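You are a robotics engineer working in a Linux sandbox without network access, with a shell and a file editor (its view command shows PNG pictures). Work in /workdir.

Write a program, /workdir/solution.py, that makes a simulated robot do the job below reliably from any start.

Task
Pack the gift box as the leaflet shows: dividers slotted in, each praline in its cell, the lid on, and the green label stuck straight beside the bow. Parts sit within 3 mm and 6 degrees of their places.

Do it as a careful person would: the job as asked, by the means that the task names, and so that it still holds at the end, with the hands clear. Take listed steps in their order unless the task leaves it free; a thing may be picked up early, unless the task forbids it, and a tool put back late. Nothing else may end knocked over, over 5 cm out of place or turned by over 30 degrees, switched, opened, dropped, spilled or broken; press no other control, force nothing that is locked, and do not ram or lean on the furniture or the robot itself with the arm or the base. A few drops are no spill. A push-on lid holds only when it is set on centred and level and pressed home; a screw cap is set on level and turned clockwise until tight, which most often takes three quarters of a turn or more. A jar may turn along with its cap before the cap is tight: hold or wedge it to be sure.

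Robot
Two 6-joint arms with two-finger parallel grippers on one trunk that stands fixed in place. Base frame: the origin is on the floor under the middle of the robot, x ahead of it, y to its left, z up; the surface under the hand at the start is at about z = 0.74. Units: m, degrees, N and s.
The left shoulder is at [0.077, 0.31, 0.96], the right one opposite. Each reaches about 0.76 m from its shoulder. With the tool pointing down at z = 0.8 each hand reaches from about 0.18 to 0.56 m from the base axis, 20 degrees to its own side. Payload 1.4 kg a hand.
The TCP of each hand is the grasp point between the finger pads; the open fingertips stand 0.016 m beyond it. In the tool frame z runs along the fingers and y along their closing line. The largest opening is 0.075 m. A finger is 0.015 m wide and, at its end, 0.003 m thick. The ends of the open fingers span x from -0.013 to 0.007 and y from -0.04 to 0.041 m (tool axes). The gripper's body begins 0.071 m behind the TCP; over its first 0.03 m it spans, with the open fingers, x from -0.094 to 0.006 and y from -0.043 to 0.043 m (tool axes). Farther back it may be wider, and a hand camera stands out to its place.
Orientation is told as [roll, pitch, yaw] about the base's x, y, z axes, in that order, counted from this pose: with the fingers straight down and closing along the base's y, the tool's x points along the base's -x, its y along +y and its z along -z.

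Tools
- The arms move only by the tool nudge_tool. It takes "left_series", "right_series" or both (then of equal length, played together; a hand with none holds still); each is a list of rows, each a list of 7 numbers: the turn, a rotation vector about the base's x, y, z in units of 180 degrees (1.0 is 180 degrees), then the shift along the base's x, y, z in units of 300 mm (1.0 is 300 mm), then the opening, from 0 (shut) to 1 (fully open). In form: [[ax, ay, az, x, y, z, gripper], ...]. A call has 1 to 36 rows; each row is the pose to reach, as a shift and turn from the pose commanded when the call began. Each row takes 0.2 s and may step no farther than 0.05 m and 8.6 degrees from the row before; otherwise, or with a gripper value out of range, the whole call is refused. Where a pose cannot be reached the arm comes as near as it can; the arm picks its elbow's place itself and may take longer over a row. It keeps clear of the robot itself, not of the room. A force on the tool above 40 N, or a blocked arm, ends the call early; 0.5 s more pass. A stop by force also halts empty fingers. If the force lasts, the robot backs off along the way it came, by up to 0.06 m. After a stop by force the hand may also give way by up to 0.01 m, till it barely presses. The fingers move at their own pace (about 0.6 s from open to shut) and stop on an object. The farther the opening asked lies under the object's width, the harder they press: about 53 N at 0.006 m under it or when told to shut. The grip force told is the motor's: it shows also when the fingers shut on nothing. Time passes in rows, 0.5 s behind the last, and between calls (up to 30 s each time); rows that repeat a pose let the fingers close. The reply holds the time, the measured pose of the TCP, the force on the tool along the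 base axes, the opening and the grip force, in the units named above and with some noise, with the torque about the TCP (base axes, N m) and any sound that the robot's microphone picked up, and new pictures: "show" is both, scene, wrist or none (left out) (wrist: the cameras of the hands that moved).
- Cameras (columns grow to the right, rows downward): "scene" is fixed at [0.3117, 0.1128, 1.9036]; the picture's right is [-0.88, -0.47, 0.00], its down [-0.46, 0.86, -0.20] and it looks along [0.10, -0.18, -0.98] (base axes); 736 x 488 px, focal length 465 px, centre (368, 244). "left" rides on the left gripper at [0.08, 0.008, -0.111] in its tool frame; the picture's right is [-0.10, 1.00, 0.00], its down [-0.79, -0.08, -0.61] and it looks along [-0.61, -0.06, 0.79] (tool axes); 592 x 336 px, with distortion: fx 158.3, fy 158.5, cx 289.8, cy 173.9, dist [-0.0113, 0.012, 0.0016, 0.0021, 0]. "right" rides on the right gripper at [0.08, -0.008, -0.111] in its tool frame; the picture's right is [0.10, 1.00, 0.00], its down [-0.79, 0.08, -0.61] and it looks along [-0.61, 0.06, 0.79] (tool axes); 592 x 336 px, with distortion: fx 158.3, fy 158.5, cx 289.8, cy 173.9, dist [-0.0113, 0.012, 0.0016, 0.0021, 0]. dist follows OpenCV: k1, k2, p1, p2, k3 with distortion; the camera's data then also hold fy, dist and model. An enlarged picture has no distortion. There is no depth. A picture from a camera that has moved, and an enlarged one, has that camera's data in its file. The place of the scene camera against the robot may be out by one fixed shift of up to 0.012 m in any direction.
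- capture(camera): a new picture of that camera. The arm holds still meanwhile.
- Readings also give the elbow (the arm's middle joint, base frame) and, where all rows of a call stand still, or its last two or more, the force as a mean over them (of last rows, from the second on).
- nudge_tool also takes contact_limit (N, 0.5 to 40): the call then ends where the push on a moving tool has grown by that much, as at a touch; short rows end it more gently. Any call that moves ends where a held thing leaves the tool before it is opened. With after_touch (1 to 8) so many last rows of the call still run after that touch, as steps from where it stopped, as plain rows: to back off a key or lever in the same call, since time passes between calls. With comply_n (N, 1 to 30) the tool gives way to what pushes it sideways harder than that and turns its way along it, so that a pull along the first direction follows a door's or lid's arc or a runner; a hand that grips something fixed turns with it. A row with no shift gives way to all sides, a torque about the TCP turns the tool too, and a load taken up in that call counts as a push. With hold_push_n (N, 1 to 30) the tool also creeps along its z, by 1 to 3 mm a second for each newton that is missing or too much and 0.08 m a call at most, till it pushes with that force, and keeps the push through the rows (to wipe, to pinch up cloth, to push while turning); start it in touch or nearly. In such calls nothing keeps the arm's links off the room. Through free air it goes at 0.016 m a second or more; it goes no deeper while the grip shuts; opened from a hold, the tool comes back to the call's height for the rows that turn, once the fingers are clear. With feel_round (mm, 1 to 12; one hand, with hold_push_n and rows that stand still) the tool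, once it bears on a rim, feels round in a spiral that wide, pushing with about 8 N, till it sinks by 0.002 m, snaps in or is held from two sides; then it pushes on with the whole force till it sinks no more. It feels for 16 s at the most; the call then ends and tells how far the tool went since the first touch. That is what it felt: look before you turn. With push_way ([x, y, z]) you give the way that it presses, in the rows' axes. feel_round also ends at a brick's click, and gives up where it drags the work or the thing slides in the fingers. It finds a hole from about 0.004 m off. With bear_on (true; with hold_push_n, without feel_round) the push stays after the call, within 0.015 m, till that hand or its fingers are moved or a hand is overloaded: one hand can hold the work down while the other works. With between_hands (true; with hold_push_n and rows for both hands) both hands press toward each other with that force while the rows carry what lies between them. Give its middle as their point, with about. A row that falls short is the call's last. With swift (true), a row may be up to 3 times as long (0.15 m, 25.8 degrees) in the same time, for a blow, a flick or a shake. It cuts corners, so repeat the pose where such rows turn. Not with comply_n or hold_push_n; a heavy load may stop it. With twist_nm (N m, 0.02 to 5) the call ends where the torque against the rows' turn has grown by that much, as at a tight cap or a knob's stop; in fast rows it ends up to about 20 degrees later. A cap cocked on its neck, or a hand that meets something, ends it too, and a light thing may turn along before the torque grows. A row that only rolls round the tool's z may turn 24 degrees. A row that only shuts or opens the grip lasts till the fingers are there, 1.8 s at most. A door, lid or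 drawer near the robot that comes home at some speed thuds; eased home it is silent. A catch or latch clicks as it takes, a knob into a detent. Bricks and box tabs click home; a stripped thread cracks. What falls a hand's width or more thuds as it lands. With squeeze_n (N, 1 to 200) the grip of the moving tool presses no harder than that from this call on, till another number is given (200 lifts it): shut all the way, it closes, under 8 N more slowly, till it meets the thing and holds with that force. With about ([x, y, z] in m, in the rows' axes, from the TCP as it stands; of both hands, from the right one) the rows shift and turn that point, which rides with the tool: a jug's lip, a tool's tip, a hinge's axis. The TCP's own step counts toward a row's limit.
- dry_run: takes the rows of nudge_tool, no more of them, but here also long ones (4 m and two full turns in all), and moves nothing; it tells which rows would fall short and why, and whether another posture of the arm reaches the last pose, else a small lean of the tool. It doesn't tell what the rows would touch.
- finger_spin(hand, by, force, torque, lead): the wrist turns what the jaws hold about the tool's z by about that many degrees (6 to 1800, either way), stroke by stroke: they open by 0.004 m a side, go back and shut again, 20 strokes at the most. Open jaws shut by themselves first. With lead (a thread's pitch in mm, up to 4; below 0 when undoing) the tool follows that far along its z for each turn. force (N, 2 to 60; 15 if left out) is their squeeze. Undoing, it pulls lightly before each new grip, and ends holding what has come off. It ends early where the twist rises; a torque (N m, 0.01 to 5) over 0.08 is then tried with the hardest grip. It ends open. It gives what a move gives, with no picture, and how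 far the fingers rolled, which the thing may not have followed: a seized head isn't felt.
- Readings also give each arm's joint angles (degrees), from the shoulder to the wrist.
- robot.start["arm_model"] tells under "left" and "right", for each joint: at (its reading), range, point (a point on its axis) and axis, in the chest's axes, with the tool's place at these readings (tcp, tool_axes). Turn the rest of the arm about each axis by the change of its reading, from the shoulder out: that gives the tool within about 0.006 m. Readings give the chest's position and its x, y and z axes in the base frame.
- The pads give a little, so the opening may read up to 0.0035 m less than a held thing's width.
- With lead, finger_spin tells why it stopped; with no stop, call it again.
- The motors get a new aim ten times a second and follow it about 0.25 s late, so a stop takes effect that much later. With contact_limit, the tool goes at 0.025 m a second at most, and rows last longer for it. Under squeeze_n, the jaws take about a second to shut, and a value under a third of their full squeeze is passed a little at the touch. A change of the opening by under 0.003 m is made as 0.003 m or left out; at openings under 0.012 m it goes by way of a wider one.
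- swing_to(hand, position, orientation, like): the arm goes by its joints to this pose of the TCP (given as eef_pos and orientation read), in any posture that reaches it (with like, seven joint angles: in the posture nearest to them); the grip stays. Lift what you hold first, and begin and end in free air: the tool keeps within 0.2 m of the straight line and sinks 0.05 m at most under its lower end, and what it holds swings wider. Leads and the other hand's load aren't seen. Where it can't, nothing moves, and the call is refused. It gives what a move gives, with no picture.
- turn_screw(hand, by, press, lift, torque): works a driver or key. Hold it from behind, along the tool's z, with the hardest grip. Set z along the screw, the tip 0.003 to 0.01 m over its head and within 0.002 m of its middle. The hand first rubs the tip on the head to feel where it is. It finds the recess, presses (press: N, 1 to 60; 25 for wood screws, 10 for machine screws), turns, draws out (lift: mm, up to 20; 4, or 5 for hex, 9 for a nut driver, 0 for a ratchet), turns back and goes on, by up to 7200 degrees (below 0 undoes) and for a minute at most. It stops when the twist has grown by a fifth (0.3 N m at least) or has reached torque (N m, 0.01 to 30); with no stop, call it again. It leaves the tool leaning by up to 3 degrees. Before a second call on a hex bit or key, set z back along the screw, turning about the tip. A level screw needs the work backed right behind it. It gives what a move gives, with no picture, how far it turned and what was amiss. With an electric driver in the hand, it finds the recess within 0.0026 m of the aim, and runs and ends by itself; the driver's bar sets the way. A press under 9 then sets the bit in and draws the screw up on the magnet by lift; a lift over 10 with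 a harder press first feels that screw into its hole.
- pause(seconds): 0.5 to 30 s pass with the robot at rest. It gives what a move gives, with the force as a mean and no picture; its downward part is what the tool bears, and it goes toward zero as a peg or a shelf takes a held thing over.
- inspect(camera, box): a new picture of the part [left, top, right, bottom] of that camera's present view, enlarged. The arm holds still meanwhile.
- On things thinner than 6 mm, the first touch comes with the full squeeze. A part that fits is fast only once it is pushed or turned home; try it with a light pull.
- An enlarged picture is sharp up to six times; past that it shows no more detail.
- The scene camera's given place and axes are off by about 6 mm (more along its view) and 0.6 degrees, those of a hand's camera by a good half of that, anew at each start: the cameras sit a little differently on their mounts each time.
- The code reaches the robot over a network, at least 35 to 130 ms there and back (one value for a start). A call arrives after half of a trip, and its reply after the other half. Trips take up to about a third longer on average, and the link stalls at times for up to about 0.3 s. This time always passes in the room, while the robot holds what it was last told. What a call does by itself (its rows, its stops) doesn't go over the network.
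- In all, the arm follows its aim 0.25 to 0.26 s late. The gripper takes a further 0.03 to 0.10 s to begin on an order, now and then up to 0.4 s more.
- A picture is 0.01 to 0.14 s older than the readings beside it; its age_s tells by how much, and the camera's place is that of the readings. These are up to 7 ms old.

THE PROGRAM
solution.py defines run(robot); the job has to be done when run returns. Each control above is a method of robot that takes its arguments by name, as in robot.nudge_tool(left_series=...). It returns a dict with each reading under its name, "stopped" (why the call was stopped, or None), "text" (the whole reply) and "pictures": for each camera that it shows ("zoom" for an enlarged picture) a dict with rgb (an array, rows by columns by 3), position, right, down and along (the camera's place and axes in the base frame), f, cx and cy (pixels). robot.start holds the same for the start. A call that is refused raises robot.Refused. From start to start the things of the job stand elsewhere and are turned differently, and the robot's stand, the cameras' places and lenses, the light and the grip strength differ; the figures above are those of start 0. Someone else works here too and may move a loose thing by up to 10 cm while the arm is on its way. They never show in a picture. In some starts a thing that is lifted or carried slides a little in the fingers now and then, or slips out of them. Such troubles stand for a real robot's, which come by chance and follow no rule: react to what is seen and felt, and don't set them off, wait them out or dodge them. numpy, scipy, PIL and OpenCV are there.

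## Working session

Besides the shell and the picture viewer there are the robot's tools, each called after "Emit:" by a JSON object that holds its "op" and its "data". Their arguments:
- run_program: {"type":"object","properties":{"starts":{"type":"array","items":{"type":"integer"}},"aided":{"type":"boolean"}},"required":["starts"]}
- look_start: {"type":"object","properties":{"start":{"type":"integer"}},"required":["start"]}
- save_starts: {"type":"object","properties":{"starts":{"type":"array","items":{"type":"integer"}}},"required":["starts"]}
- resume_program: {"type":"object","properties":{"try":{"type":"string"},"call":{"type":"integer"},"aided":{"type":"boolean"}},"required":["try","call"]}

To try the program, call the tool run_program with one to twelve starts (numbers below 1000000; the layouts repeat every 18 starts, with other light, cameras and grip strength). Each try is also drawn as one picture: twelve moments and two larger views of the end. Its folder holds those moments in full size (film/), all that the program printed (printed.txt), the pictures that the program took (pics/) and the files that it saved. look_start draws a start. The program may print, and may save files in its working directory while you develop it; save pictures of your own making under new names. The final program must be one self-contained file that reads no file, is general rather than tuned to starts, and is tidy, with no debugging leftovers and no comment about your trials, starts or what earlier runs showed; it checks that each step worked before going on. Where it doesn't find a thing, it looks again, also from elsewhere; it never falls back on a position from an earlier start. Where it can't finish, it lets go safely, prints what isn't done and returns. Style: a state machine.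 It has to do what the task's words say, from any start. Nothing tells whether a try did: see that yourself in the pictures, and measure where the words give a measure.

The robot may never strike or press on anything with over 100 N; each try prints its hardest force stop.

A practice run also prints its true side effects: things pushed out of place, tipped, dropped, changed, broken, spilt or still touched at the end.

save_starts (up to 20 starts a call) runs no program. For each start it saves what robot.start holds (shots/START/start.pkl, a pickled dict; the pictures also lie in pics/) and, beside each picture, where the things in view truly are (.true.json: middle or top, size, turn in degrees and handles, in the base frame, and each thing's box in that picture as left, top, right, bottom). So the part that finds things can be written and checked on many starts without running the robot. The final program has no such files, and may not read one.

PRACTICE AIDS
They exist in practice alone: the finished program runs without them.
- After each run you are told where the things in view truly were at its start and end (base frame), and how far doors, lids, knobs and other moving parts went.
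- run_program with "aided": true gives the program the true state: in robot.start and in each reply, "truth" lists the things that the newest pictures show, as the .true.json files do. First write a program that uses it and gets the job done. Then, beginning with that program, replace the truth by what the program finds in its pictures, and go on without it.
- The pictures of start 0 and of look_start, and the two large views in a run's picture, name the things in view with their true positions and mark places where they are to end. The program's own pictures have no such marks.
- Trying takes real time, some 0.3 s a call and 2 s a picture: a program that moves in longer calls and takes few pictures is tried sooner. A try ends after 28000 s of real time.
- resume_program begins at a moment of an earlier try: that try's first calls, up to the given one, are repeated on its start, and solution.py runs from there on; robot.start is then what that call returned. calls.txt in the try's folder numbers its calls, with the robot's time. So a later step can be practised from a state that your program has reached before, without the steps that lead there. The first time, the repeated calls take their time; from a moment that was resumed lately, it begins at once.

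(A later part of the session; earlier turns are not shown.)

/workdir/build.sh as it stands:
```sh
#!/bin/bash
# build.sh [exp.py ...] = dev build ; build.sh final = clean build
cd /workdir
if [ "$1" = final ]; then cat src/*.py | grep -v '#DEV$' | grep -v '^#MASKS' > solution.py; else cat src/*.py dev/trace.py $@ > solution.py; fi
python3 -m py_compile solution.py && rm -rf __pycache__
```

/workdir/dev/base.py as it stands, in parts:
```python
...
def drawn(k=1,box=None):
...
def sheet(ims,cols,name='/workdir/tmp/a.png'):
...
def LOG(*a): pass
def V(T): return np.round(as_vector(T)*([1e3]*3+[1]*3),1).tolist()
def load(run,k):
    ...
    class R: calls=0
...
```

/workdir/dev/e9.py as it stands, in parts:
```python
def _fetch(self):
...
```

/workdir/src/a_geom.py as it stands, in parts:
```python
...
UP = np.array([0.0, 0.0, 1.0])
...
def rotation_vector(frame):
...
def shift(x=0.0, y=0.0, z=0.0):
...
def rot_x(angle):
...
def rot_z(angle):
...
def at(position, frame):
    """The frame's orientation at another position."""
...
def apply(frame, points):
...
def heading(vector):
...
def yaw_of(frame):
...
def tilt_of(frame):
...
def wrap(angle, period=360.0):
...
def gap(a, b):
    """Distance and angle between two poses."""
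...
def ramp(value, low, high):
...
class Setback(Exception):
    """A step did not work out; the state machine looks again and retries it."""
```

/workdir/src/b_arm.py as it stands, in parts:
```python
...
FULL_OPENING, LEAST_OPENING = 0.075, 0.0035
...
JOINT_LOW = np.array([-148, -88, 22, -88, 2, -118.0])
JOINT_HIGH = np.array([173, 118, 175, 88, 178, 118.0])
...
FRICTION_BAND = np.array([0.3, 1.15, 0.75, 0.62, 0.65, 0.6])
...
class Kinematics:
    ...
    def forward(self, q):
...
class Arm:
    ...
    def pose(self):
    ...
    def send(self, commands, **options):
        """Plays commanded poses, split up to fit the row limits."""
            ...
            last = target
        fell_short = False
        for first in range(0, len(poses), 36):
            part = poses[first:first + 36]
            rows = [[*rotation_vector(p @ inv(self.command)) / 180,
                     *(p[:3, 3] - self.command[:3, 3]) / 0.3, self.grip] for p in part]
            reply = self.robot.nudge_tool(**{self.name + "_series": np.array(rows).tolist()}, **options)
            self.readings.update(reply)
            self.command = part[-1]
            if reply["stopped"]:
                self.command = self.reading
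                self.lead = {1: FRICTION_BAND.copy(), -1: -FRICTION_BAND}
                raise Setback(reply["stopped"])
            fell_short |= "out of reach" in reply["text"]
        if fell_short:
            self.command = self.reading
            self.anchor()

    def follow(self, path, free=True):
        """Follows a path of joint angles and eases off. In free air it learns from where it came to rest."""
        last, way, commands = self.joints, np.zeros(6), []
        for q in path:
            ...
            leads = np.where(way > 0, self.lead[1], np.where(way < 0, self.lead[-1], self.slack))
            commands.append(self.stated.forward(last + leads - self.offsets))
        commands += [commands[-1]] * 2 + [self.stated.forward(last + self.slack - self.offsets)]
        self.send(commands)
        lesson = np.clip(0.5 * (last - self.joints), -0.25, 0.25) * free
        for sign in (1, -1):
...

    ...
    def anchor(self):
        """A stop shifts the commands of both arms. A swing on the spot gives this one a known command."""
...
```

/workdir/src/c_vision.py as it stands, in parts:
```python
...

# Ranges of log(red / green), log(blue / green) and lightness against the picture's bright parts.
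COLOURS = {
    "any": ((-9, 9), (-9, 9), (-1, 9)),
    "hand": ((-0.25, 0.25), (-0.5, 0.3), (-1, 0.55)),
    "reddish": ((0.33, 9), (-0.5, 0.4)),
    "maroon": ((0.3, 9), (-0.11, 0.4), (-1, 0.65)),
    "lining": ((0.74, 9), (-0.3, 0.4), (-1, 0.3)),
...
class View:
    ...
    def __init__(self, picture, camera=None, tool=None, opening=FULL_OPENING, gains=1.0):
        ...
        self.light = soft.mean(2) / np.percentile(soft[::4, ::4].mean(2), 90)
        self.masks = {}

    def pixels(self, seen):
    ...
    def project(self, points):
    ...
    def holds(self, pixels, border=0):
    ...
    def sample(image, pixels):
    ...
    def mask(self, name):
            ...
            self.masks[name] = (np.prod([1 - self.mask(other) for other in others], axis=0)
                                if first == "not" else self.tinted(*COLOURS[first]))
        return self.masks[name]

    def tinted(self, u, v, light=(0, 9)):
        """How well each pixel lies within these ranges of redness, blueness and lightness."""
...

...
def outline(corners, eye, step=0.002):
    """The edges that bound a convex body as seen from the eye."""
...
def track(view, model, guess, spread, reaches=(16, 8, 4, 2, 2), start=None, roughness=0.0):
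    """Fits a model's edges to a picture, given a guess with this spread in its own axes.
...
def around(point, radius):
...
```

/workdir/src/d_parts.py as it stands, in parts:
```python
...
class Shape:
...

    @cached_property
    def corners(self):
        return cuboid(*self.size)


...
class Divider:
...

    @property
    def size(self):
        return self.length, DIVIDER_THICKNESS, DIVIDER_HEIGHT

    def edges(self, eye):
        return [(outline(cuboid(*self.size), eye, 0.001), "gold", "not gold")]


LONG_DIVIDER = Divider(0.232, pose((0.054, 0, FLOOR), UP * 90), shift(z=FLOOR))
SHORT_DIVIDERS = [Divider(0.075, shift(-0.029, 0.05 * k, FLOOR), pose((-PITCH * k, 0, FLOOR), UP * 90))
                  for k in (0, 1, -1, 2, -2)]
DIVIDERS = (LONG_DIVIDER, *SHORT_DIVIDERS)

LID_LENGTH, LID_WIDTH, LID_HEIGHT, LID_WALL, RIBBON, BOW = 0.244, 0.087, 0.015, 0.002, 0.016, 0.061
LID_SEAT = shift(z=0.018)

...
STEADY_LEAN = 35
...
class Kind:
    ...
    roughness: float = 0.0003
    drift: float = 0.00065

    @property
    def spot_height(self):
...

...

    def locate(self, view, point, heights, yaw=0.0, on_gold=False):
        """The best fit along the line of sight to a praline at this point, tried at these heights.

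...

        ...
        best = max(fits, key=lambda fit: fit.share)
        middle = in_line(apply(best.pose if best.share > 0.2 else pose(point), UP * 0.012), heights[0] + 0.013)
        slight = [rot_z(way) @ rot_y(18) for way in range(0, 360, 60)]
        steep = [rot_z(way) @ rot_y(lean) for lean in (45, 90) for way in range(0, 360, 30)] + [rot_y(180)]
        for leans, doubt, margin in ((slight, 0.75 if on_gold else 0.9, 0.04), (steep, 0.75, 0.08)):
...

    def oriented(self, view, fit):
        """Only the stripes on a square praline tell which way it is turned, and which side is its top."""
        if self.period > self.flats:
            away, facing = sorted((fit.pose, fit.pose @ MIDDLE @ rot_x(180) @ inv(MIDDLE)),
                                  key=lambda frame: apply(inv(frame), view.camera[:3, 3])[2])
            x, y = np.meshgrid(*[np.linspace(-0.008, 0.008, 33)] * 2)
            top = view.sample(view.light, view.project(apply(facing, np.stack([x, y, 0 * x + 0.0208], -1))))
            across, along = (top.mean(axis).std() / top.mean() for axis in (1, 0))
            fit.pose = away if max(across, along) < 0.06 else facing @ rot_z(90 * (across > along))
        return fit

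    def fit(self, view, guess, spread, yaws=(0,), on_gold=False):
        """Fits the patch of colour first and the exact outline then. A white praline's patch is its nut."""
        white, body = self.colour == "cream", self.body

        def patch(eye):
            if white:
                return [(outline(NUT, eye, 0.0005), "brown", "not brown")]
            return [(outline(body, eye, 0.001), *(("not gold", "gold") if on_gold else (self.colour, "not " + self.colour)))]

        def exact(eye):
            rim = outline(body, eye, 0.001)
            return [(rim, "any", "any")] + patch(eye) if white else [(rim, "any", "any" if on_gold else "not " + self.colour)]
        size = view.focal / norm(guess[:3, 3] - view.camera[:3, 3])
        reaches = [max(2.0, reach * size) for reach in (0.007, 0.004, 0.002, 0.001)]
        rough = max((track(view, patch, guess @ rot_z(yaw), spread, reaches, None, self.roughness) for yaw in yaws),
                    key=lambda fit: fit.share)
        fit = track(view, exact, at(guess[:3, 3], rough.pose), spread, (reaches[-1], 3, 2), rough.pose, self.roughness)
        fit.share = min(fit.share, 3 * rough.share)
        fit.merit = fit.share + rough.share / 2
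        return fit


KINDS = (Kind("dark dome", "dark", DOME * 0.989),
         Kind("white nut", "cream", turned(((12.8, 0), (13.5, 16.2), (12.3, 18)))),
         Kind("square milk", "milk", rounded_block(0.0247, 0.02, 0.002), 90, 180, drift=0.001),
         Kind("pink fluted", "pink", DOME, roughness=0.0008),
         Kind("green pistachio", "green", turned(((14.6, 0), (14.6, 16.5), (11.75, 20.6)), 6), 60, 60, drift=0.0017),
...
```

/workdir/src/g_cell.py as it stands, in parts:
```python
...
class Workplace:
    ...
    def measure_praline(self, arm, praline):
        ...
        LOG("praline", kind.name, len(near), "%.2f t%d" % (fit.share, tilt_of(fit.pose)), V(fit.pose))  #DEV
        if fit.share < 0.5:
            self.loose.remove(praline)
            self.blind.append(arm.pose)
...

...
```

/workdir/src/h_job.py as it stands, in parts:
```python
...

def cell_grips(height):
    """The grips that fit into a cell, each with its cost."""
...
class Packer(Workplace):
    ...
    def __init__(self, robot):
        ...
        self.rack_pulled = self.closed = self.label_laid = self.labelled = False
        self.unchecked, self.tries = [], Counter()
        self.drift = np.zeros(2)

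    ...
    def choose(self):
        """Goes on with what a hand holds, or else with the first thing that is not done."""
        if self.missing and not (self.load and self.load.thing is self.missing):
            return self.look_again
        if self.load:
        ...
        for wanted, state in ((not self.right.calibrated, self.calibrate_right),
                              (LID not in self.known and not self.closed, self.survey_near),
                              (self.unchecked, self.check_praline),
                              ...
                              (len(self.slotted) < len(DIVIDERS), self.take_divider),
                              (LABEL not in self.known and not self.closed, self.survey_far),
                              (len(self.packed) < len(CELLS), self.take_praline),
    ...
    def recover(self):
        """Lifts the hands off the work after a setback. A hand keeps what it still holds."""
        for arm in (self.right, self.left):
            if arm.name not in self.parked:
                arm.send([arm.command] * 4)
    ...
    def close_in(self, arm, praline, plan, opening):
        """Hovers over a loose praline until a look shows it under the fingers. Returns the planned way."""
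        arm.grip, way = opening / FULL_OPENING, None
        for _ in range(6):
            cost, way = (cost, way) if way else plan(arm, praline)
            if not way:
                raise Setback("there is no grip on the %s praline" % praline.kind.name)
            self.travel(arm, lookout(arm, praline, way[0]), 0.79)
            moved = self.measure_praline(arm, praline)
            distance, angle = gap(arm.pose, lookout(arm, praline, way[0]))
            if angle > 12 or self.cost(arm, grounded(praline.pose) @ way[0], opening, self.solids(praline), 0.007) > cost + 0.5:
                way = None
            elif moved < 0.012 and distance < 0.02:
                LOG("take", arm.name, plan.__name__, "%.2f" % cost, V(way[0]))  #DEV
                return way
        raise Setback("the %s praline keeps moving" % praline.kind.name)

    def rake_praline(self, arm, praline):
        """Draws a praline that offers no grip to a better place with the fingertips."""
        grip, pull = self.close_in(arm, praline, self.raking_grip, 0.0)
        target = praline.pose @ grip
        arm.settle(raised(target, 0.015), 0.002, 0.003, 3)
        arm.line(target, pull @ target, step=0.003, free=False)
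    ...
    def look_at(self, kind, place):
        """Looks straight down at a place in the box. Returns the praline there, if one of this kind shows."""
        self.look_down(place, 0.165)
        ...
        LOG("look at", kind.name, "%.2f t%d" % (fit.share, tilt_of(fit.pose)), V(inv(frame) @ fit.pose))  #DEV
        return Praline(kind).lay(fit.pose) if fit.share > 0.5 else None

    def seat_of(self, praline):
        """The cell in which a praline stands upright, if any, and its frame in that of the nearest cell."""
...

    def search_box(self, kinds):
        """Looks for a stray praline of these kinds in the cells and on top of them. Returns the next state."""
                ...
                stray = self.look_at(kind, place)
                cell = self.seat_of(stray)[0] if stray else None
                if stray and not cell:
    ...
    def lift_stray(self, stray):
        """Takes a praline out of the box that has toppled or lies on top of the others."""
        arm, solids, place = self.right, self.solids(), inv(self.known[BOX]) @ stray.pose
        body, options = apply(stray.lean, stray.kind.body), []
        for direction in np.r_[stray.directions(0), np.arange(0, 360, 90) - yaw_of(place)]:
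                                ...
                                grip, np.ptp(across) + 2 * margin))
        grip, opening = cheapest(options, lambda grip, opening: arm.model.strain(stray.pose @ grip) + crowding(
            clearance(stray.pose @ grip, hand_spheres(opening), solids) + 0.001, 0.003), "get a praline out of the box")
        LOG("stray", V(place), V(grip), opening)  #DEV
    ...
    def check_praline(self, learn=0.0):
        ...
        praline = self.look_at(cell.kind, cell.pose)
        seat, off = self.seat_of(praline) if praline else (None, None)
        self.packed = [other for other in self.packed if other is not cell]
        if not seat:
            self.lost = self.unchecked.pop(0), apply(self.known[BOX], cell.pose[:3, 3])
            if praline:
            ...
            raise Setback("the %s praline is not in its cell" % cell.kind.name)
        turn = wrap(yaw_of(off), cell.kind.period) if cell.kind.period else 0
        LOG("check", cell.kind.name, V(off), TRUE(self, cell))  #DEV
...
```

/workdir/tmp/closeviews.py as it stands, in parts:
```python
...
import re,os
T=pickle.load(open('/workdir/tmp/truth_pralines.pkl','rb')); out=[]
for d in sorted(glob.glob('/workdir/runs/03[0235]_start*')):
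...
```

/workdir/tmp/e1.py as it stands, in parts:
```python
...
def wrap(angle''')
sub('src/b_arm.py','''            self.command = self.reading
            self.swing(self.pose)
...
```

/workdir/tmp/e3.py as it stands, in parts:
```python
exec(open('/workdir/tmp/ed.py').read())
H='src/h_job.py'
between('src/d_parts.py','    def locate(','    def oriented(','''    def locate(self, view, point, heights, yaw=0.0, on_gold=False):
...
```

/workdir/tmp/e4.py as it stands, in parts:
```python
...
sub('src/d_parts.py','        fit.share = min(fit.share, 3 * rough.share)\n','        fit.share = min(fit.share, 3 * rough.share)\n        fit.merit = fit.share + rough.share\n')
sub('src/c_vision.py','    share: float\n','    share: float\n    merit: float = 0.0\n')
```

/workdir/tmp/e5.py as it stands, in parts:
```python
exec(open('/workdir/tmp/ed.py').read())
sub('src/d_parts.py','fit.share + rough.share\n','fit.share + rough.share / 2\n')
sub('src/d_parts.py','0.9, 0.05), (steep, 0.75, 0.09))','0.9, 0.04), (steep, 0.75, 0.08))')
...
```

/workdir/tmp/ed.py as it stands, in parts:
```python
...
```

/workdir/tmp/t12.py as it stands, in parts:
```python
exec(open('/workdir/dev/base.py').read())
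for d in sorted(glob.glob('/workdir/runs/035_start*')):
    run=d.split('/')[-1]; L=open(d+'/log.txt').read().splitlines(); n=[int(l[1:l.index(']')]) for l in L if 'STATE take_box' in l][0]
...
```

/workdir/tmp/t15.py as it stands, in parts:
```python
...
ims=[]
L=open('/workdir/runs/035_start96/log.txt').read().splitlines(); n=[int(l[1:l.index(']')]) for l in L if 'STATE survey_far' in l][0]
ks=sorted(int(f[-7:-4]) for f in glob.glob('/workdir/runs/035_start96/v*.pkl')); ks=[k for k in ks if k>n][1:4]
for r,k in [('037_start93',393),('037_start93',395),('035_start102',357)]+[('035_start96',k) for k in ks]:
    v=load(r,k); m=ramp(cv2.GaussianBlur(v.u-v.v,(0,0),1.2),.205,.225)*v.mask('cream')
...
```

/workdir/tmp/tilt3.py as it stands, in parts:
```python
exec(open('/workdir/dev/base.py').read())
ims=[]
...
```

View /workdir/tmp/a.png

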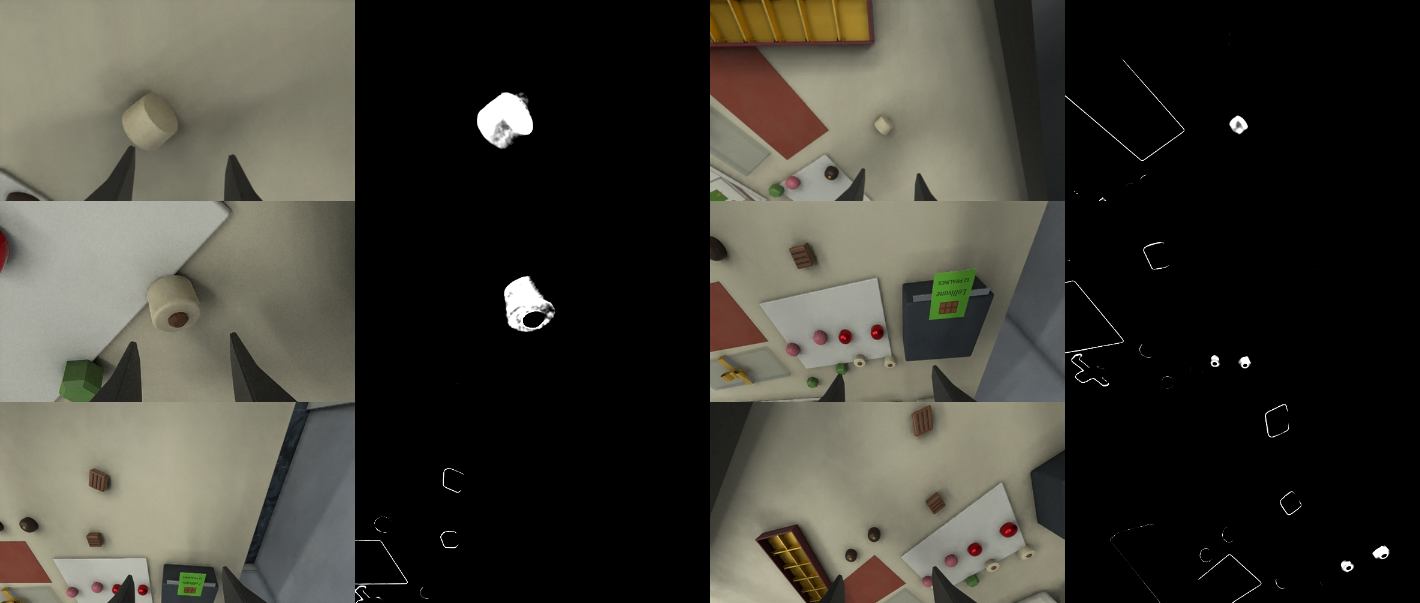

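```bash
cd /workdir && cat > tmp/e6.py <<'EOF'
exec(open('/workdir/tmp/ed.py').read())
C='src/c_vision.py'; D='src/d_parts.py'; H='src/h_job.py'
sub(C,"# Ranges of log(red / green), log(blue / green) and lightness against the picture's bright parts.","# Ranges of log(red / green), log(blue / green), lightness against the picture's bright parts and log(red / blue).")
sub(C,'''    "pink":''','''    "ivory": ((-0.03, 0.11), (-0.34, -0.12), (0.5, 9), (0.215, 9)),
    "pink":''')
between(C,'    def tinted(','    @cached_property\n    def clear','''    def tinted(self, ranges):
        """How well each pixel lies within a colour's ranges."""
        mask = 1.0
        for image, (low, high), soft in zip((self.u, self.v, self.light, self.warmth), ranges, (0.03, 0.03, 0.03, 0.01)):
            mask = mask * ramp(image, low - soft, low + soft) * ramp(-image, -high - soft, -high + soft)
        return mask

''')
sub(C,'self.tinted(*COLOURS[first])','self.tinted(COLOURS[first])')
sub(C,'        self.masks = {}\n','        self.warmth = cv2.GaussianBlur(self.u - self.v, (0, 0), 1.2)\n        self.masks = {}\n')
sub(D,'Kind("white nut", "cream", turned(((12.8, 0), (13.5, 16.2), (12.3, 18)))),','Kind("white nut", "ivory", turned(((12.8, 0), (13.5, 16.2), (12.3, 18))), nut=True),')
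sub(D,'    drift: float = 0.00065\n','    drift: float = 0.00065\n    nut: bool = False\n')
between(D,'    @property\n    def spot_height','    def locate(','''    @property
    def spot_height(self):
        return 0.021 if self.nut else 0.012

    def blobs(self, view, area):
        rings = (self.colour, 0.008, 0.75), (self.colour, 0.004, 0.25), (self.colour, 0.02, -1.3), ("label", 0.02, -1.0)
        return spots(view, rings, 0.012, area)

    def spots(self, view, area):
        """Where pralines of this kind seem to be: (score, position). A nut shows better than white chocolate."""
        rings = ("milk", 0.0012, 1.0), ("not cream", 0.0085, -0.4), ("brown", 0.0085, -1.0)
        nuts = spots(view, rings, self.spot_height, area) if self.nut else []
        return nuts + [blob for blob in self.blobs(view, area) if all(norm(blob[1] - nut[1]) > 0.027 for nut in nuts)]

''')
sub(D,'''        middle = in_line(apply(best.pose if best.share > 0.2 else pose(point), UP * 0.012), heights[0] + 0.013)
''','''        sighted = [blob for _, blob in self.blobs(view, around(point, 0.02))] + [best.pose[:3, 3] if best.share > 0.2 else point]
        middle = in_line(sighted[0] + UP * 0.012, heights[0] + 0.013)
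''')
between(D,'    def oriented(','\n\nKINDS','''    def oriented(self, view, fit):
        """Turns a fit so that the nut or the stripes lie as they show; the outline does not tell that."""
        half = shift(z=self.body[:, 2].max() / 2)
        away, facing = sorted((fit.pose, fit.pose @ half @ rot_x(180) @ inv(half)),
                              key=lambda frame: apply(inv(frame), view.camera[:3, 3])[2])
        x, y = np.meshgrid(*[np.linspace(-1, 1, 33)] * 2)

        def top(image, frame, radius):
            return view.sample(image, view.project(apply(frame, np.stack([radius * x, radius * y, 0 * x + 0.0208], -1))))
        if self.nut and tilt_of(fit.pose) > STEADY_LEAN:
            fit.pose = facing if top(view.mask("brown"), facing, 0.003).mean() > 0.2 else away
        elif self.period > self.flats:
            light = top(view.light, facing, 0.008)
            across, along = (light.mean(axis).std() / light.mean() for axis in (1, 0))
            fit.pose = away if max(across, along) < 0.06 else facing @ rot_z(90 * (across > along))
        return fit

    def fit(self, view, guess, spread, yaws=(0,), on_gold=False):
        """Fits the patch of colour first and the exact outline then. A nut on top serves as the patch."""
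        by_nut = self.nut and tilt_of(guess) < STEADY_LEAN
        colours = ("not gold", "gold") if on_gold else (self.colour, "not " + self.colour)

        def patch(eye):
            return [(outline(NUT, eye, 0.0005), "brown", "not brown") if by_nut else (outline(self.body, eye, 0.001), *colours)]

        def exact(eye):
            rim = outline(self.body, eye, 0.001), "any", "any" if on_gold or self.nut else colours[1]
            return [rim] + patch(eye) if by_nut else [rim]
        size = view.focal / norm(guess[:3, 3] - view.camera[:3, 3])
        reaches = [max(2.0, reach * size) for reach in (0.007, 0.004, 0.002, 0.001)]
        rough = max((track(view, patch, guess @ rot_z(yaw), spread, reaches, None, self.roughness) for yaw in yaws),
                    key=lambda fit: fit.share)
        fit = track(view, exact, at(guess[:3, 3], rough.pose), spread, (reaches[-1], 3, 2), rough.pose, self.roughness)
        fit.share = min(fit.share, 3 * rough.share)
        fit.merit = fit.share + rough.share / 2
        return fit
''')
# arm: commands stay within the joints' range; falling far short is a setback
sub('src/b_arm.py','''            commands.append(self.stated.forward(last + leads - self.offsets))
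        commands += [commands[-1]] * 2 + [self.stated.forward(last + self.slack - self.offsets)]
        self.send(commands)
''','''            commands.append(last + leads)
        commands += [commands[-1]] * 2 + [last + self.slack]
        self.send([self.stated.forward(np.clip(q - self.offsets, JOINT_LOW, JOINT_HIGH)) for q in commands])
''')
between('src/b_arm.py','        fell_short = False\n','    def follow(','''        for first in range(0, len(poses), 36):
            part = poses[first:first + 36]
            rows = [[*rotation_vector(p @ inv(self.command)) / 180,
                     *(p[:3, 3] - self.command[:3, 3]) / 0.3, self.grip] for p in part]
            reply = self.robot.nudge_tool(**{self.name + "_series": np.array(rows).tolist()}, **options)
            self.readings.update(reply)
            self.command = part[-1]
            if reply["stopped"]:
                self.command = self.reading
                self.lead = {1: FRICTION_BAND.copy(), -1: -FRICTION_BAND}
                raise Setback(reply["stopped"])
            if "out of reach" in reply["text"]:
                self.command = self.reading
                self.anchor()
                if gap(self.reading, poses[-1])[0] > 0.03:
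                    raise Setback("the %s hand does not get to its place" % self.name)
                break

''')
# box-relative strays
sub(H,'''        """Looks straight down at a place in the box. Returns the praline there, if one of this kind shows."""''','''        """Looks straight down at a place in the box. Returns a praline that shows there, in the box's frame."""''')
sub(H,'return Praline(kind).lay(fit.pose) if fit.share > 0.5 else None','return Praline(kind).lay(inv(self.known[BOX]) @ fit.pose) if fit.share > 0.5 else None')
between(H,'    def seat_of(','    def search_box(','')
sub(H,'''def cell_grips(''','''def seat_of(praline):
    """The cell in which a praline in the box's frame stands upright, if there is one."""
    for cell in CELLS:
        off = praline.pose[:3, 3] - cell.pose[:3, 3]
        if np.abs(off[:2]).max() < 0.007 and off[2] < 0.008 and tilt_of(praline.lean) < 25:
            return cell
    return None


def cell_grips(''')
sub(H,'cell = self.seat_of(stray)[0] if stray else None','cell = stray and seat_of(stray)')
sub(H,'''        seat, off = self.seat_of(praline) if praline else (None, None)
''','')
sub(H,'        if not seat:\n','        if not (praline and seat_of(praline)):\n')
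sub(H,'        turn = wrap(yaw_of(off), cell.kind.period) if','        off = inv(cell.pose) @ praline.pose\n        turn = wrap(yaw_of(off), cell.kind.period) if')
sub(H,'''        arm, solids, place = self.right, self.solids(), inv(self.known[BOX]) @ stray.pose
''','''        arm, solids, place, frame = self.right, self.solids(), stray.pose, self.known[BOX] @ stray.pose
''')
sub(H,'''arm.model.strain(stray.pose @ grip) + crowding(
            clearance(stray.pose @ grip,''','''self.cell_cost(frame @ grip) + crowding(
            clearance(frame @ grip,''')
# a failed approach counts against that way of approach
between(H,'        arm.grip, way = opening / FULL_OPENING, None','    def rake_praline','''        arm.grip, way = opening / FULL_OPENING, None
        for _ in range(6):
            if not way:
                cost, way = plan(arm, praline)
            if not way:
                raise Setback("there is no grip on the %s praline" % praline.kind.name)
            above, toppled = lookout(arm, praline, way[0]), praline.toppled
            self.tried = above
            self.travel(arm, above, 0.79)
            moved = self.measure_praline(arm, praline)
            distance, angle = gap(arm.pose, lookout(arm, praline, way[0]))
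            crowded = self.cost(arm, grounded(praline.pose) @ way[0], opening, self.solids(praline), 0.007) > cost + 0.5
            if angle > 12 or crowded or praline.toppled != toppled or (toppled and plan(arm, praline)[0] < cost - 0.5):
                way = None
            elif moved < 0.012 and distance < 0.02:
                LOG("take", arm.name, plan.__name__, "%.2f" % cost, V(way[0]))  #DEV
                return way
        raise Setback("the %s praline keeps moving" % praline.kind.name)

''')
EOF
python3 tmp/e6.py; grep -n "blind\|self.tried" src/*.py; cat > tmp/t16.py <<'EOF'
exec(open('/workdir/dev/base.py').read())
kind=KINDS[1]; T=pickle.load(open('/workdir/tmp/truth_pralines.pkl','rb')); extra=0;nv=0
for d in sorted(glob.glob('/workdir/runs/035_start*')):
    run=d.split('/')[-1]; L=open(d+'/log.txt').read().splitlines(); S=[(int(l[1:l.index(']')]),l.split()[2]) for l in L if 'STATE' in l]
    ks=sorted(int(f[-7:-4]) for f in glob.glob(d+'/v*.pkl'))
    for (a,s),(b,_) in zip(S,S[1:]):
        if s in('survey_far','survey_near'):
            for k in [k for k in ks if a<k<=b]:
                v=load(run,k); nv+=1
                for sc,p in kind.blobs(v,PRALINE_AREA):
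                    e=min(norm(p[:2]-t['centre'][:2]) for t in T[int(run.split('start')[1])%18] if t['name'].startswith('white'))
                    if e>.02: print(run,k,s,'%.2f'%sc,p*1e3,'%.0f'%(e*1e3))
print(nv)
v=load('037_start93',393); near=kind.spots(v,around((.311,.028),.04)); f=kind.locate(v,near[0][1],.74+np.array([0,.005,-.005,.012,-.012])); print(near,f.share,tilt_of(f.pose),heading(f.pose[:3,2]),V(f.pose)); print(kind.spots(load('037_start93',395),PRALINE_AREA))
EOF
python3 tmp/t16.py;python3 tmp/tilt3.py | cut -c1-60
```

```text
src/g_cell.py:57:        self.loose, self.packed, self.slotted, self.blind = [], [], [], []
src/g_cell.py:210:            self.blind.append(arm.pose)
src/h_job.py:345:        failures = sum(distance < 0.04 and angle < 25 for distance, angle in (gap(above, tool) for tool in self.blind))
src/h_job.py:428:            self.tried = above
035_start102 213 survey_far 0.93 [702.08 240.25 740.  ] 23
035_start105 243 survey_far 0.81 [651.62 200.13 740.  ] 28
035_start105 245 survey_far 0.80 [657.89 200.84 740.  ] 23
035_start95 27 survey_near 0.81 [595.32 271.67 740.  ] 21
035_start95 301 survey_far 0.86 [672.78 172.25 740.  ] 26
035_start95 303 survey_far 0.92 [677.52 173.11 740.  ] 23
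035_start96 240 survey_far 0.91 [621.43 251.53 740.  ] 21
035_start97 27 survey_near 0.99 [676.76 253.46 740.  ] 21
035_start97 248 survey_far 0.93 [660.08 273.49 740.  ] 24
035_start99 269 survey_far 0.90 [622.15 234.78 740.  ] 21
035_start99 269 survey_far 0.88 [609.17 160.09 740.  ] 25
108
[(0.9414441585540771, array([0.33, 0.03, 0.74]))] 0.5754716981132075 135.68697266221412 33.96297996637188 [324.2, 22.6, 763.3, -36.8, 131.9, 17.6]
[(0.8646303415298462, array([0.33, 0.03, 0.74]))]
035_start105 489 dark dome 1 0.95 t23 [485.92  70.46 750.  ]
035_start105 535 dark dome 1 0.82 t96 [481.88  18.9  749.3 ]
035_start105 542 dark dome 1 0.76 t95 [485.02  19.37 752.39]
035_start105 554 dark dome 1 0.69 t94 [503.38  27.28 751.84]
035_start105 565 dark dome 1 0.87 t89 [313.14  32.07 752.2 ]
035_start105 567 dark dome 1 0.79 t89 [313.48  31.89 752.11]
035_start105 587 dark dome 0 0.83 t95 [278.1  -96.94 760.  ]
035_start106 447 green pistachio 1 0.95 t37 [ 290.84 -147.39
035_start106 461 green pistachio 1 0.95 t36 [ 289.97 -146.84
035_start105 732 green pistachio 1 1.00 t0 [ 416.74 -174.53 
035_start105 687 white nut 1 0.81 t0 [ 311.5  -118.13  753.4
032_start41 267 square milk 1 0.96 t2 [451.36 284.58 752.01]
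```

```bash
cd /workdir && cat > tmp/e7.py <<'EOF'
exec(open('/workdir/tmp/ed.py').read())
D='src/d_parts.py'; H='src/h_job.py'
sub(H,' or (toppled and plan(arm, praline)[0] < cost - 0.5)','')
sub(H,'''            above, toppled = lookout(arm, praline, way[0]), praline.toppled
            self.tried = above
            self.travel(arm, above, 0.79)
''','''            self.attempt, toppled = [lookout(arm, praline, way[0])], praline.toppled
            self.travel(arm, *self.attempt, 0.79)
''')
sub('src/g_cell.py','            self.blind.append(arm.pose)\n','')
sub('src/g_cell.py','self.loose, self.packed, self.slotted, self.blind = [], [], [], []','self.loose, self.packed, self.slotted = [], [], []')
sub(H,'        self.unchecked, self.tries = [], Counter()\n','        self.unchecked, self.attempt, self.failed, self.tries = [], [], [], Counter()\n')
sub(H,'for tool in self.blind','for tool in self.failed')
sub(H,'''A hand keeps what it still holds."""\n''','''A hand keeps what it still holds."""\n        self.failed += self.attempt\n''')
sub(H,'''first thing that is not done."""\n''','''first thing that is not done."""\n        self.attempt = []\n''')
sub(D,'for lean in (45, 90) for way','for lean in (90, 45)[:1 + on_gold] for way')
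EOF
python3 tmp/e7.py; cat > tmp/t17.py <<'EOF'
exec(open('/workdir/dev/base.py').read())
ims=[]; orig=Kind.fit; R=[]
def fit(self,*a,**k):
    f=orig(self,*a,**k); R.append((f.share,f.merit,tilt_of(f.pose),heading(f.pose[:3,2]),apply(f.pose,(0,0,.01))*1e3,drawn(2)[240:560,320:720].copy())); return f
Kind.fit=fit; kind=KINDS[1]
v=load('037_start93',393); near=kind.spots(v,around((.311,.028),.04)); f=kind.locate(v,near[0][1],.74+np.array([0,.005,-.005,.012,-.012])); print(f.share,tilt_of(f.pose),heading(f.pose[:3,2]))
for r in sorted(R,key=lambda r:-r[1])[:6]: print('%.2f %.2f t%d d%d'%r[:4],r[4]); ims.append(r[5])
sheet(ims[:3],3)
EOF
python3 tmp/t17.py
```

```text
0.6021505376344086 95.34716639662152 9.962211422958685
0.60 0.81 t84 d-170 [328.7   27.66 753.45]
0.52 0.75 t89 d9 [330.33  26.96 754.77]
0.56 0.73 t89 d21 [329.48  26.27 754.87]
0.46 0.67 t95 d-94 [328.84  25.25 754.47]
0.39 0.56 t86 d87 [329.08  27.26 755.27]
0.42 0.54 t90 d-155 [328.84  26.7  752.15]
```

View /workdir/tmp/a.png

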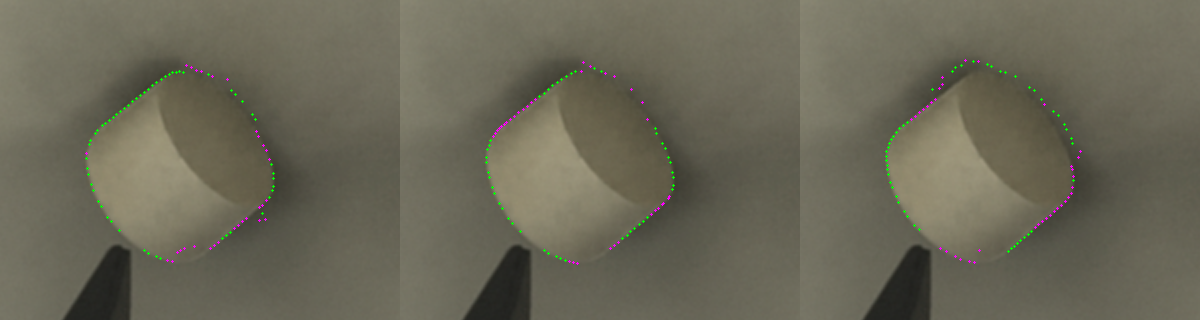

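```bash
cd /workdir && python3 - <<'EOF'
exec(open('/workdir/tmp/ed.py').read())
sub('src/g_cell.py','        if fit.share < 0.5:\n            self.loose.remove','        if fit.share < 0.45:\n            self.loose.remove')
sub('dev/exp_lie.py','''_take = ''','''_fetch = Packer.fetch_grip; _round = round_grip
def fetch_grip(self, arm, praline):
    global round_grip
    if praline.kind not in DEV.get('laid', ()): round_grip = lambda d, t, h: _round(d, max(t, 38), h)
    try: return _fetch(self, arm, praline)
    finally: round_grip = _round
Packer.fetch_grip = fetch_grip
_take = ''')
EOF
./build.sh dev/exp_lie.py
```

```text
(no output)
```

Emit:
{"op": "run_program", "data": {"starts": [106,93], "aided": true}}

```text
start 106: the program ran to its end; ended at 1362 s after 550 calls; force stops 0; side effects: none; picture: runs/038_start106/film.png
truly, at the start (base frame, m): praline box middle [0.408, -0.129, 0.756], turned 69.0 degrees; long divider middle [0.616, -0.45, 0.752], turned -103.0 degrees; short divider middle [0.557, -0.334, 0.752], turned -13.0 degrees; short divider middle [0.546, -0.383, 0.752], turned -13.0 degrees; short divider middle [0.535, -0.432, 0.752], turned -13.0 degrees; short divider middle [0.524, -0.48, 0.752], turned -13.0 degrees; short divider middle [0.513, -0.529, 0.752], turned -13.0 degrees; dark dome praline middle [0.317, 0.089, 0.751], turned -177.0 degrees; dark dome praline middle [0.409, 0.109, 0.751], turned 171.0 degrees; white nut praline middle [0.634, 0.258, 0.752], turned 169.0 degrees; white nut praline middle [0.602, 0.208, 0.754], turned -90.0 degrees; square milk praline middle [0.474, 0.34, 0.75], turned -159.0 degrees; square milk praline middle [0.483, 0.228, 0.755], turned 82.0 degrees;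 pink fluted praline middle [0.545, 0.152, 0.756], turned -90.0 degrees; pink fluted praline middle [0.553, 0.067, 0.755], turned -29.0 degrees; green pistachio praline middle [0.602, 0.152, 0.755], turned -90.0 degrees
truly, at the end (base frame, m): praline box middle [0.366, -0.162, 0.756], turned -31.0 degrees; long divider middle [0.366, -0.161, 0.753], turned 149.0 degrees; short divider middle [0.434, -0.202, 0.754], turned 60.0 degrees; short divider middle [0.4, -0.182, 0.753], turned 59.0 degrees; short divider middle [0.366, -0.162, 0.753], turned 59.0 degrees; short divider middle [0.333, -0.141, 0.753], turned 59.0 degrees; short divider middle [0.299, -0.121, 0.752], turned 59.0 degrees; dark dome praline middle [0.439, -0.228, 0.756], turned -180.0 degrees; dark dome praline middle [0.409, 0.109, 0.751], turned 171.0 degrees; white nut praline middle [0.406, -0.208, 0.754], turned 124.0 degrees; white nut praline middle [0.32, -0.003, 0.753], turned -80.0 degrees; square milk praline middle [0.26, 0.053, 0.752], turned -111.0 degrees; square milk praline middle [0.372, -0.188, 0.755], turned -31.0 degrees; pink fluted praline middle [0.34, -0.169, 0.755], turned -111.0 degrees; pink fluted praline middle [0.553, 0.067, 0.755], turned -29.0 degrees; green pistachio praline middle [0.306, -0.148, 0.755], turned -151.0 degrees
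Not done: pack a red dome praline, pack a green pistachio praline, pack a pink fluted praline, pack a square milk praline, pack a white nut praline, pack a dark dome praline, put the lid on, stick the label on

start 93: the program ran to its end; ended at 1339 s after 552 calls; force stops 0; side effects: none; picture: runs/038_start93/film.png
truly, at the start (base frame, m): praline box middle [0.392, -0.178, 0.756], turned -106.0 degrees; long divider middle [0.469, -0.505, 0.752], turned -114.0 degrees; short divider middle [0.433, -0.38, 0.752], turned -24.0 degrees; short divider middle [0.413, -0.425, 0.752], turned -24.0 degrees; short divider middle [0.393, -0.471, 0.752], turned -24.0 degrees; short divider middle [0.373, -0.517, 0.752], turned -24.0 degrees; short divider middle [0.352, -0.563, 0.752], turned -24.0 degrees; dark dome praline middle [0.488, 0.115, 0.756], turned 54.0 degrees; dark dome praline middle [0.478, 0.056, 0.756], turned -87.0 degrees; white nut praline middle [0.602, 0.215, 0.754], turned -90.0 degrees; white nut praline middle [0.665, 0.145, 0.749], turned -52.0 degrees; square milk praline middle [0.488, 0.216, 0.755], turned -90.0 degrees; square milk praline middle [0.488, 0.159, 0.755], turned -90.0 degrees; pink fluted praline middle [0.545, 0.102, 0.756], turned -90.0 degrees; pink fluted praline middle [0.57, 0.031, 0.756], turned -173.0 degrees; green pistachio praline middle [0.64, 0.085, 0.753], turned 68.0 degrees
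truly, at the end (base frame, m): praline box middle [0.367, -0.158, 0.756], turned 151.0 degrees; long divider middle [0.367, -0.158, 0.753], turned 150.0 degrees; short divider middle [0.435, -0.197, 0.753], turned 61.0 degrees; short divider middle [0.401, -0.178, 0.753], turned 60.0 degrees; short divider middle [0.367, -0.158, 0.753], turned 61.0 degrees; short divider middle [0.333, -0.138, 0.753], turned 61.0 degrees; short divider middle [0.299, -0.12, 0.752], turned 60.0 degrees; dark dome praline middle [0.264, 0.056, 0.752], turned 71.0 degrees; dark dome praline middle [0.443, -0.222, 0.756], turned -86.0 degrees; white nut praline middle [0.408, -0.203, 0.754], turned -21.0 degrees; white nut praline middle [0.665, 0.145, 0.749], turned -52.0 degrees; square milk praline middle [0.375, -0.185, 0.755], turned 150.0 degrees; square milk praline middle [0.321, 0.029, 0.752], turned -60.0 degrees; pink fluted praline middle [0.322, 0.119, 0.752], turned -93.0 degrees; pink fluted praline middle [0.339, -0.167, 0.755], turned -173.0 degrees; green pistachio praline middle [0.307, -0.146, 0.755], turned 30.0 degrees
Not done: pack a red dome praline, pack a green pistachio praline, pack a pink fluted praline, pack a square milk praline, pack a white nut praline, pack a dark dome praline, put the lid on, stick the label on
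```

```bash
cd /workdir && for s in 106 93; do echo "== $s"; tmp/pr.sh 038_start$s | cut -c1-400; done; grep -h TEXT runs/038*/log.txt | cut -c1-170 | head
```

```text
== 106
 243:dar .95/t0@311,91 >l.fetc 0.27 LAID 254:dar 1/t0@240,129 >r.pack 0.03 273:look dar 1.00/t0 chk 1.4,-2.4,-1.8 ,0,-28)
 287:look dar 0.98/t0 chk 0.8,-1.5,0.1 ,0,-29)
 290:squ .85/t1@467,342 292:squ 1/t1@467,343 >l.fetc 0.17 LAID 301:squ .88/t91@248,57 301:!!there is no grip on square milk
 308:squ .98/t0@478,232 310:squ .99/t0@478,231 >l.fetc 0.01 322:squ .97/t0@308,1 324:squ .95/t0@307,2 326:squ .93/t0@307,1 >r.pack 0.53 343:look squ 0.97/t0 chk 0.1,-0.3,0.3 ,0,0)
 346:red .91/t0@526,281 >l.fetc 0.06 LAID 355:red .91/t97@280,119 355:!!there is no grip on red dome
 362:red .93/t0@536,225 >l.fetc 0.00 373:red .90/t0@312,-1 >r.pack 0.17 387:look red 1.00/t0 chk -1.0,0.6,0.0 
 390:pin 1/t0@541,155 >l.fetc 0.06 LAID 399:pin .83/t20@318,4 401:pin .80/t21@318,4 >r.pack 0.04 405:!!stopped in row 4 (right hand): held thing left tool; t
 418:pin .99/t92@304,3 420:pin .96/t89@301,3 >l.fetc 2.32 431:pin .99/t0@340,30 >r.pack 0.03 446:look pin 1.00/t0 chk -1.0,0.0,0.4 ,0,-20)
 449:whi .90/t3@596,212 >l.fetc 0.06 LAID 460:whi .65/t92@309,-1 460:!!there is no grip on white nut
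 467:gre .91/t1@598,155 469:gre .82/t0@597,153 >l.fetc 0.16 LAID 481:gre .88/t89@354,72 481:!!there is no grip on green pistachio
 488:gre .97/t88@339,65 490:gre .86/t90@334,64 >l.fetc 2.25 499:gre .97/t0@404,33 501:gre .97/t1@403,34 >r.pack 0.04 515:look gre 1.00/t0 chk -0.0,-0.6,0.0 ,0,0)
 518:whi .78/t23@625,262 >l.fetc 0.36 530:whi .92/t1@344,61 >r.pack 0.11 549:look whi 0.89/t0 chk 0.3,-0.5,-0.2 ,0,-25)

== 93
 227:squ .92/t0@482,160 229:squ .94/t0@482,159 231:squ .93/t0@482,159 >l.fetc 0.18 LAID 241:squ .81/t16@326,32 243:squ .96/t91@313,26 243:!!there is no grip on square milk
 250:dar .91/t0@483,116 >l.fetc 0.06 LAID 262:dar .97/t97@253,60 262:!!there is no grip on dark dome
 269:dar 1/t0@473,56 >l.fetc 0.00 282:dar 1/t0@371,-33 >r.pack 0.02 302:look dar 1.00/t0 chk 0.1,-1.6,-1.7 ,0,4)
 305:red .88/t0@538,159 >l.fetc 0.06 LAID 317:red .71/t94@291,155 317:!!there is no grip on red dome
 324:red .83/t89@281,156 >l.fetc 2.01 334:red 1/t0@338,-26 >r.pack 0.02 350:look red 1.00/t0 chk 0.8,0.0,-0.0 
 353:squ .98/t1@480,215 355:squ .98/t1@481,216 >l.fetc 0.68 365:squ 1/t0@374,-33 >r.pack 0.03 384:look squ 1.00/t0 chk -1.1,-0.2,0.5 ,0,0)
 387:pin .99/t0@541,103 >l.fetc 0.06 LAID 398:pin .78/t0@327,133 400:pin .78/t0@324,139 >r.pack 0.12 408:!!fingers missed the
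 415:pin .68/t80@330,122 415:!!there is no grip on pink fluted
 422:whi .79/t4@595,217 >l.fetc 0.14 LAID 435:whi .96/t87@379,-35 435:!!there is no grip on white nut
 442:pin .97/t0@568,32 >l.fetc 0.37 454:pin .98/t0@402,62 >r.pack 0.04 476:look pin 1.00/t0 chk 0.3,2.0,2.0 ,0,-24)
 479:gre .92/t12@634,87 >l.fetc 0.14 LAID 489:gre .72/t95@255,159 489:!!there is no grip on green pistachio
 496:gre .91/t91@247,159 >l.fetc 2.20 509:gre .96/t0@402,62 >r.pack 0.07 527:look gre 1.00/t0 chk -0.3,-0.9,-0.5 ,0,0)
 529:whi .91/t85@375,-36 >r.fetc 2.40 538:whi .91/t1@396,86 >r.pack 0.01 551:look whi 0.88/t0 chk 0.4,-0.7,-0.6 ,0,8)

[405] TEXT stopped in row 4 (right hand): the held thing left the tool; the commanded pose is now the measured one
```

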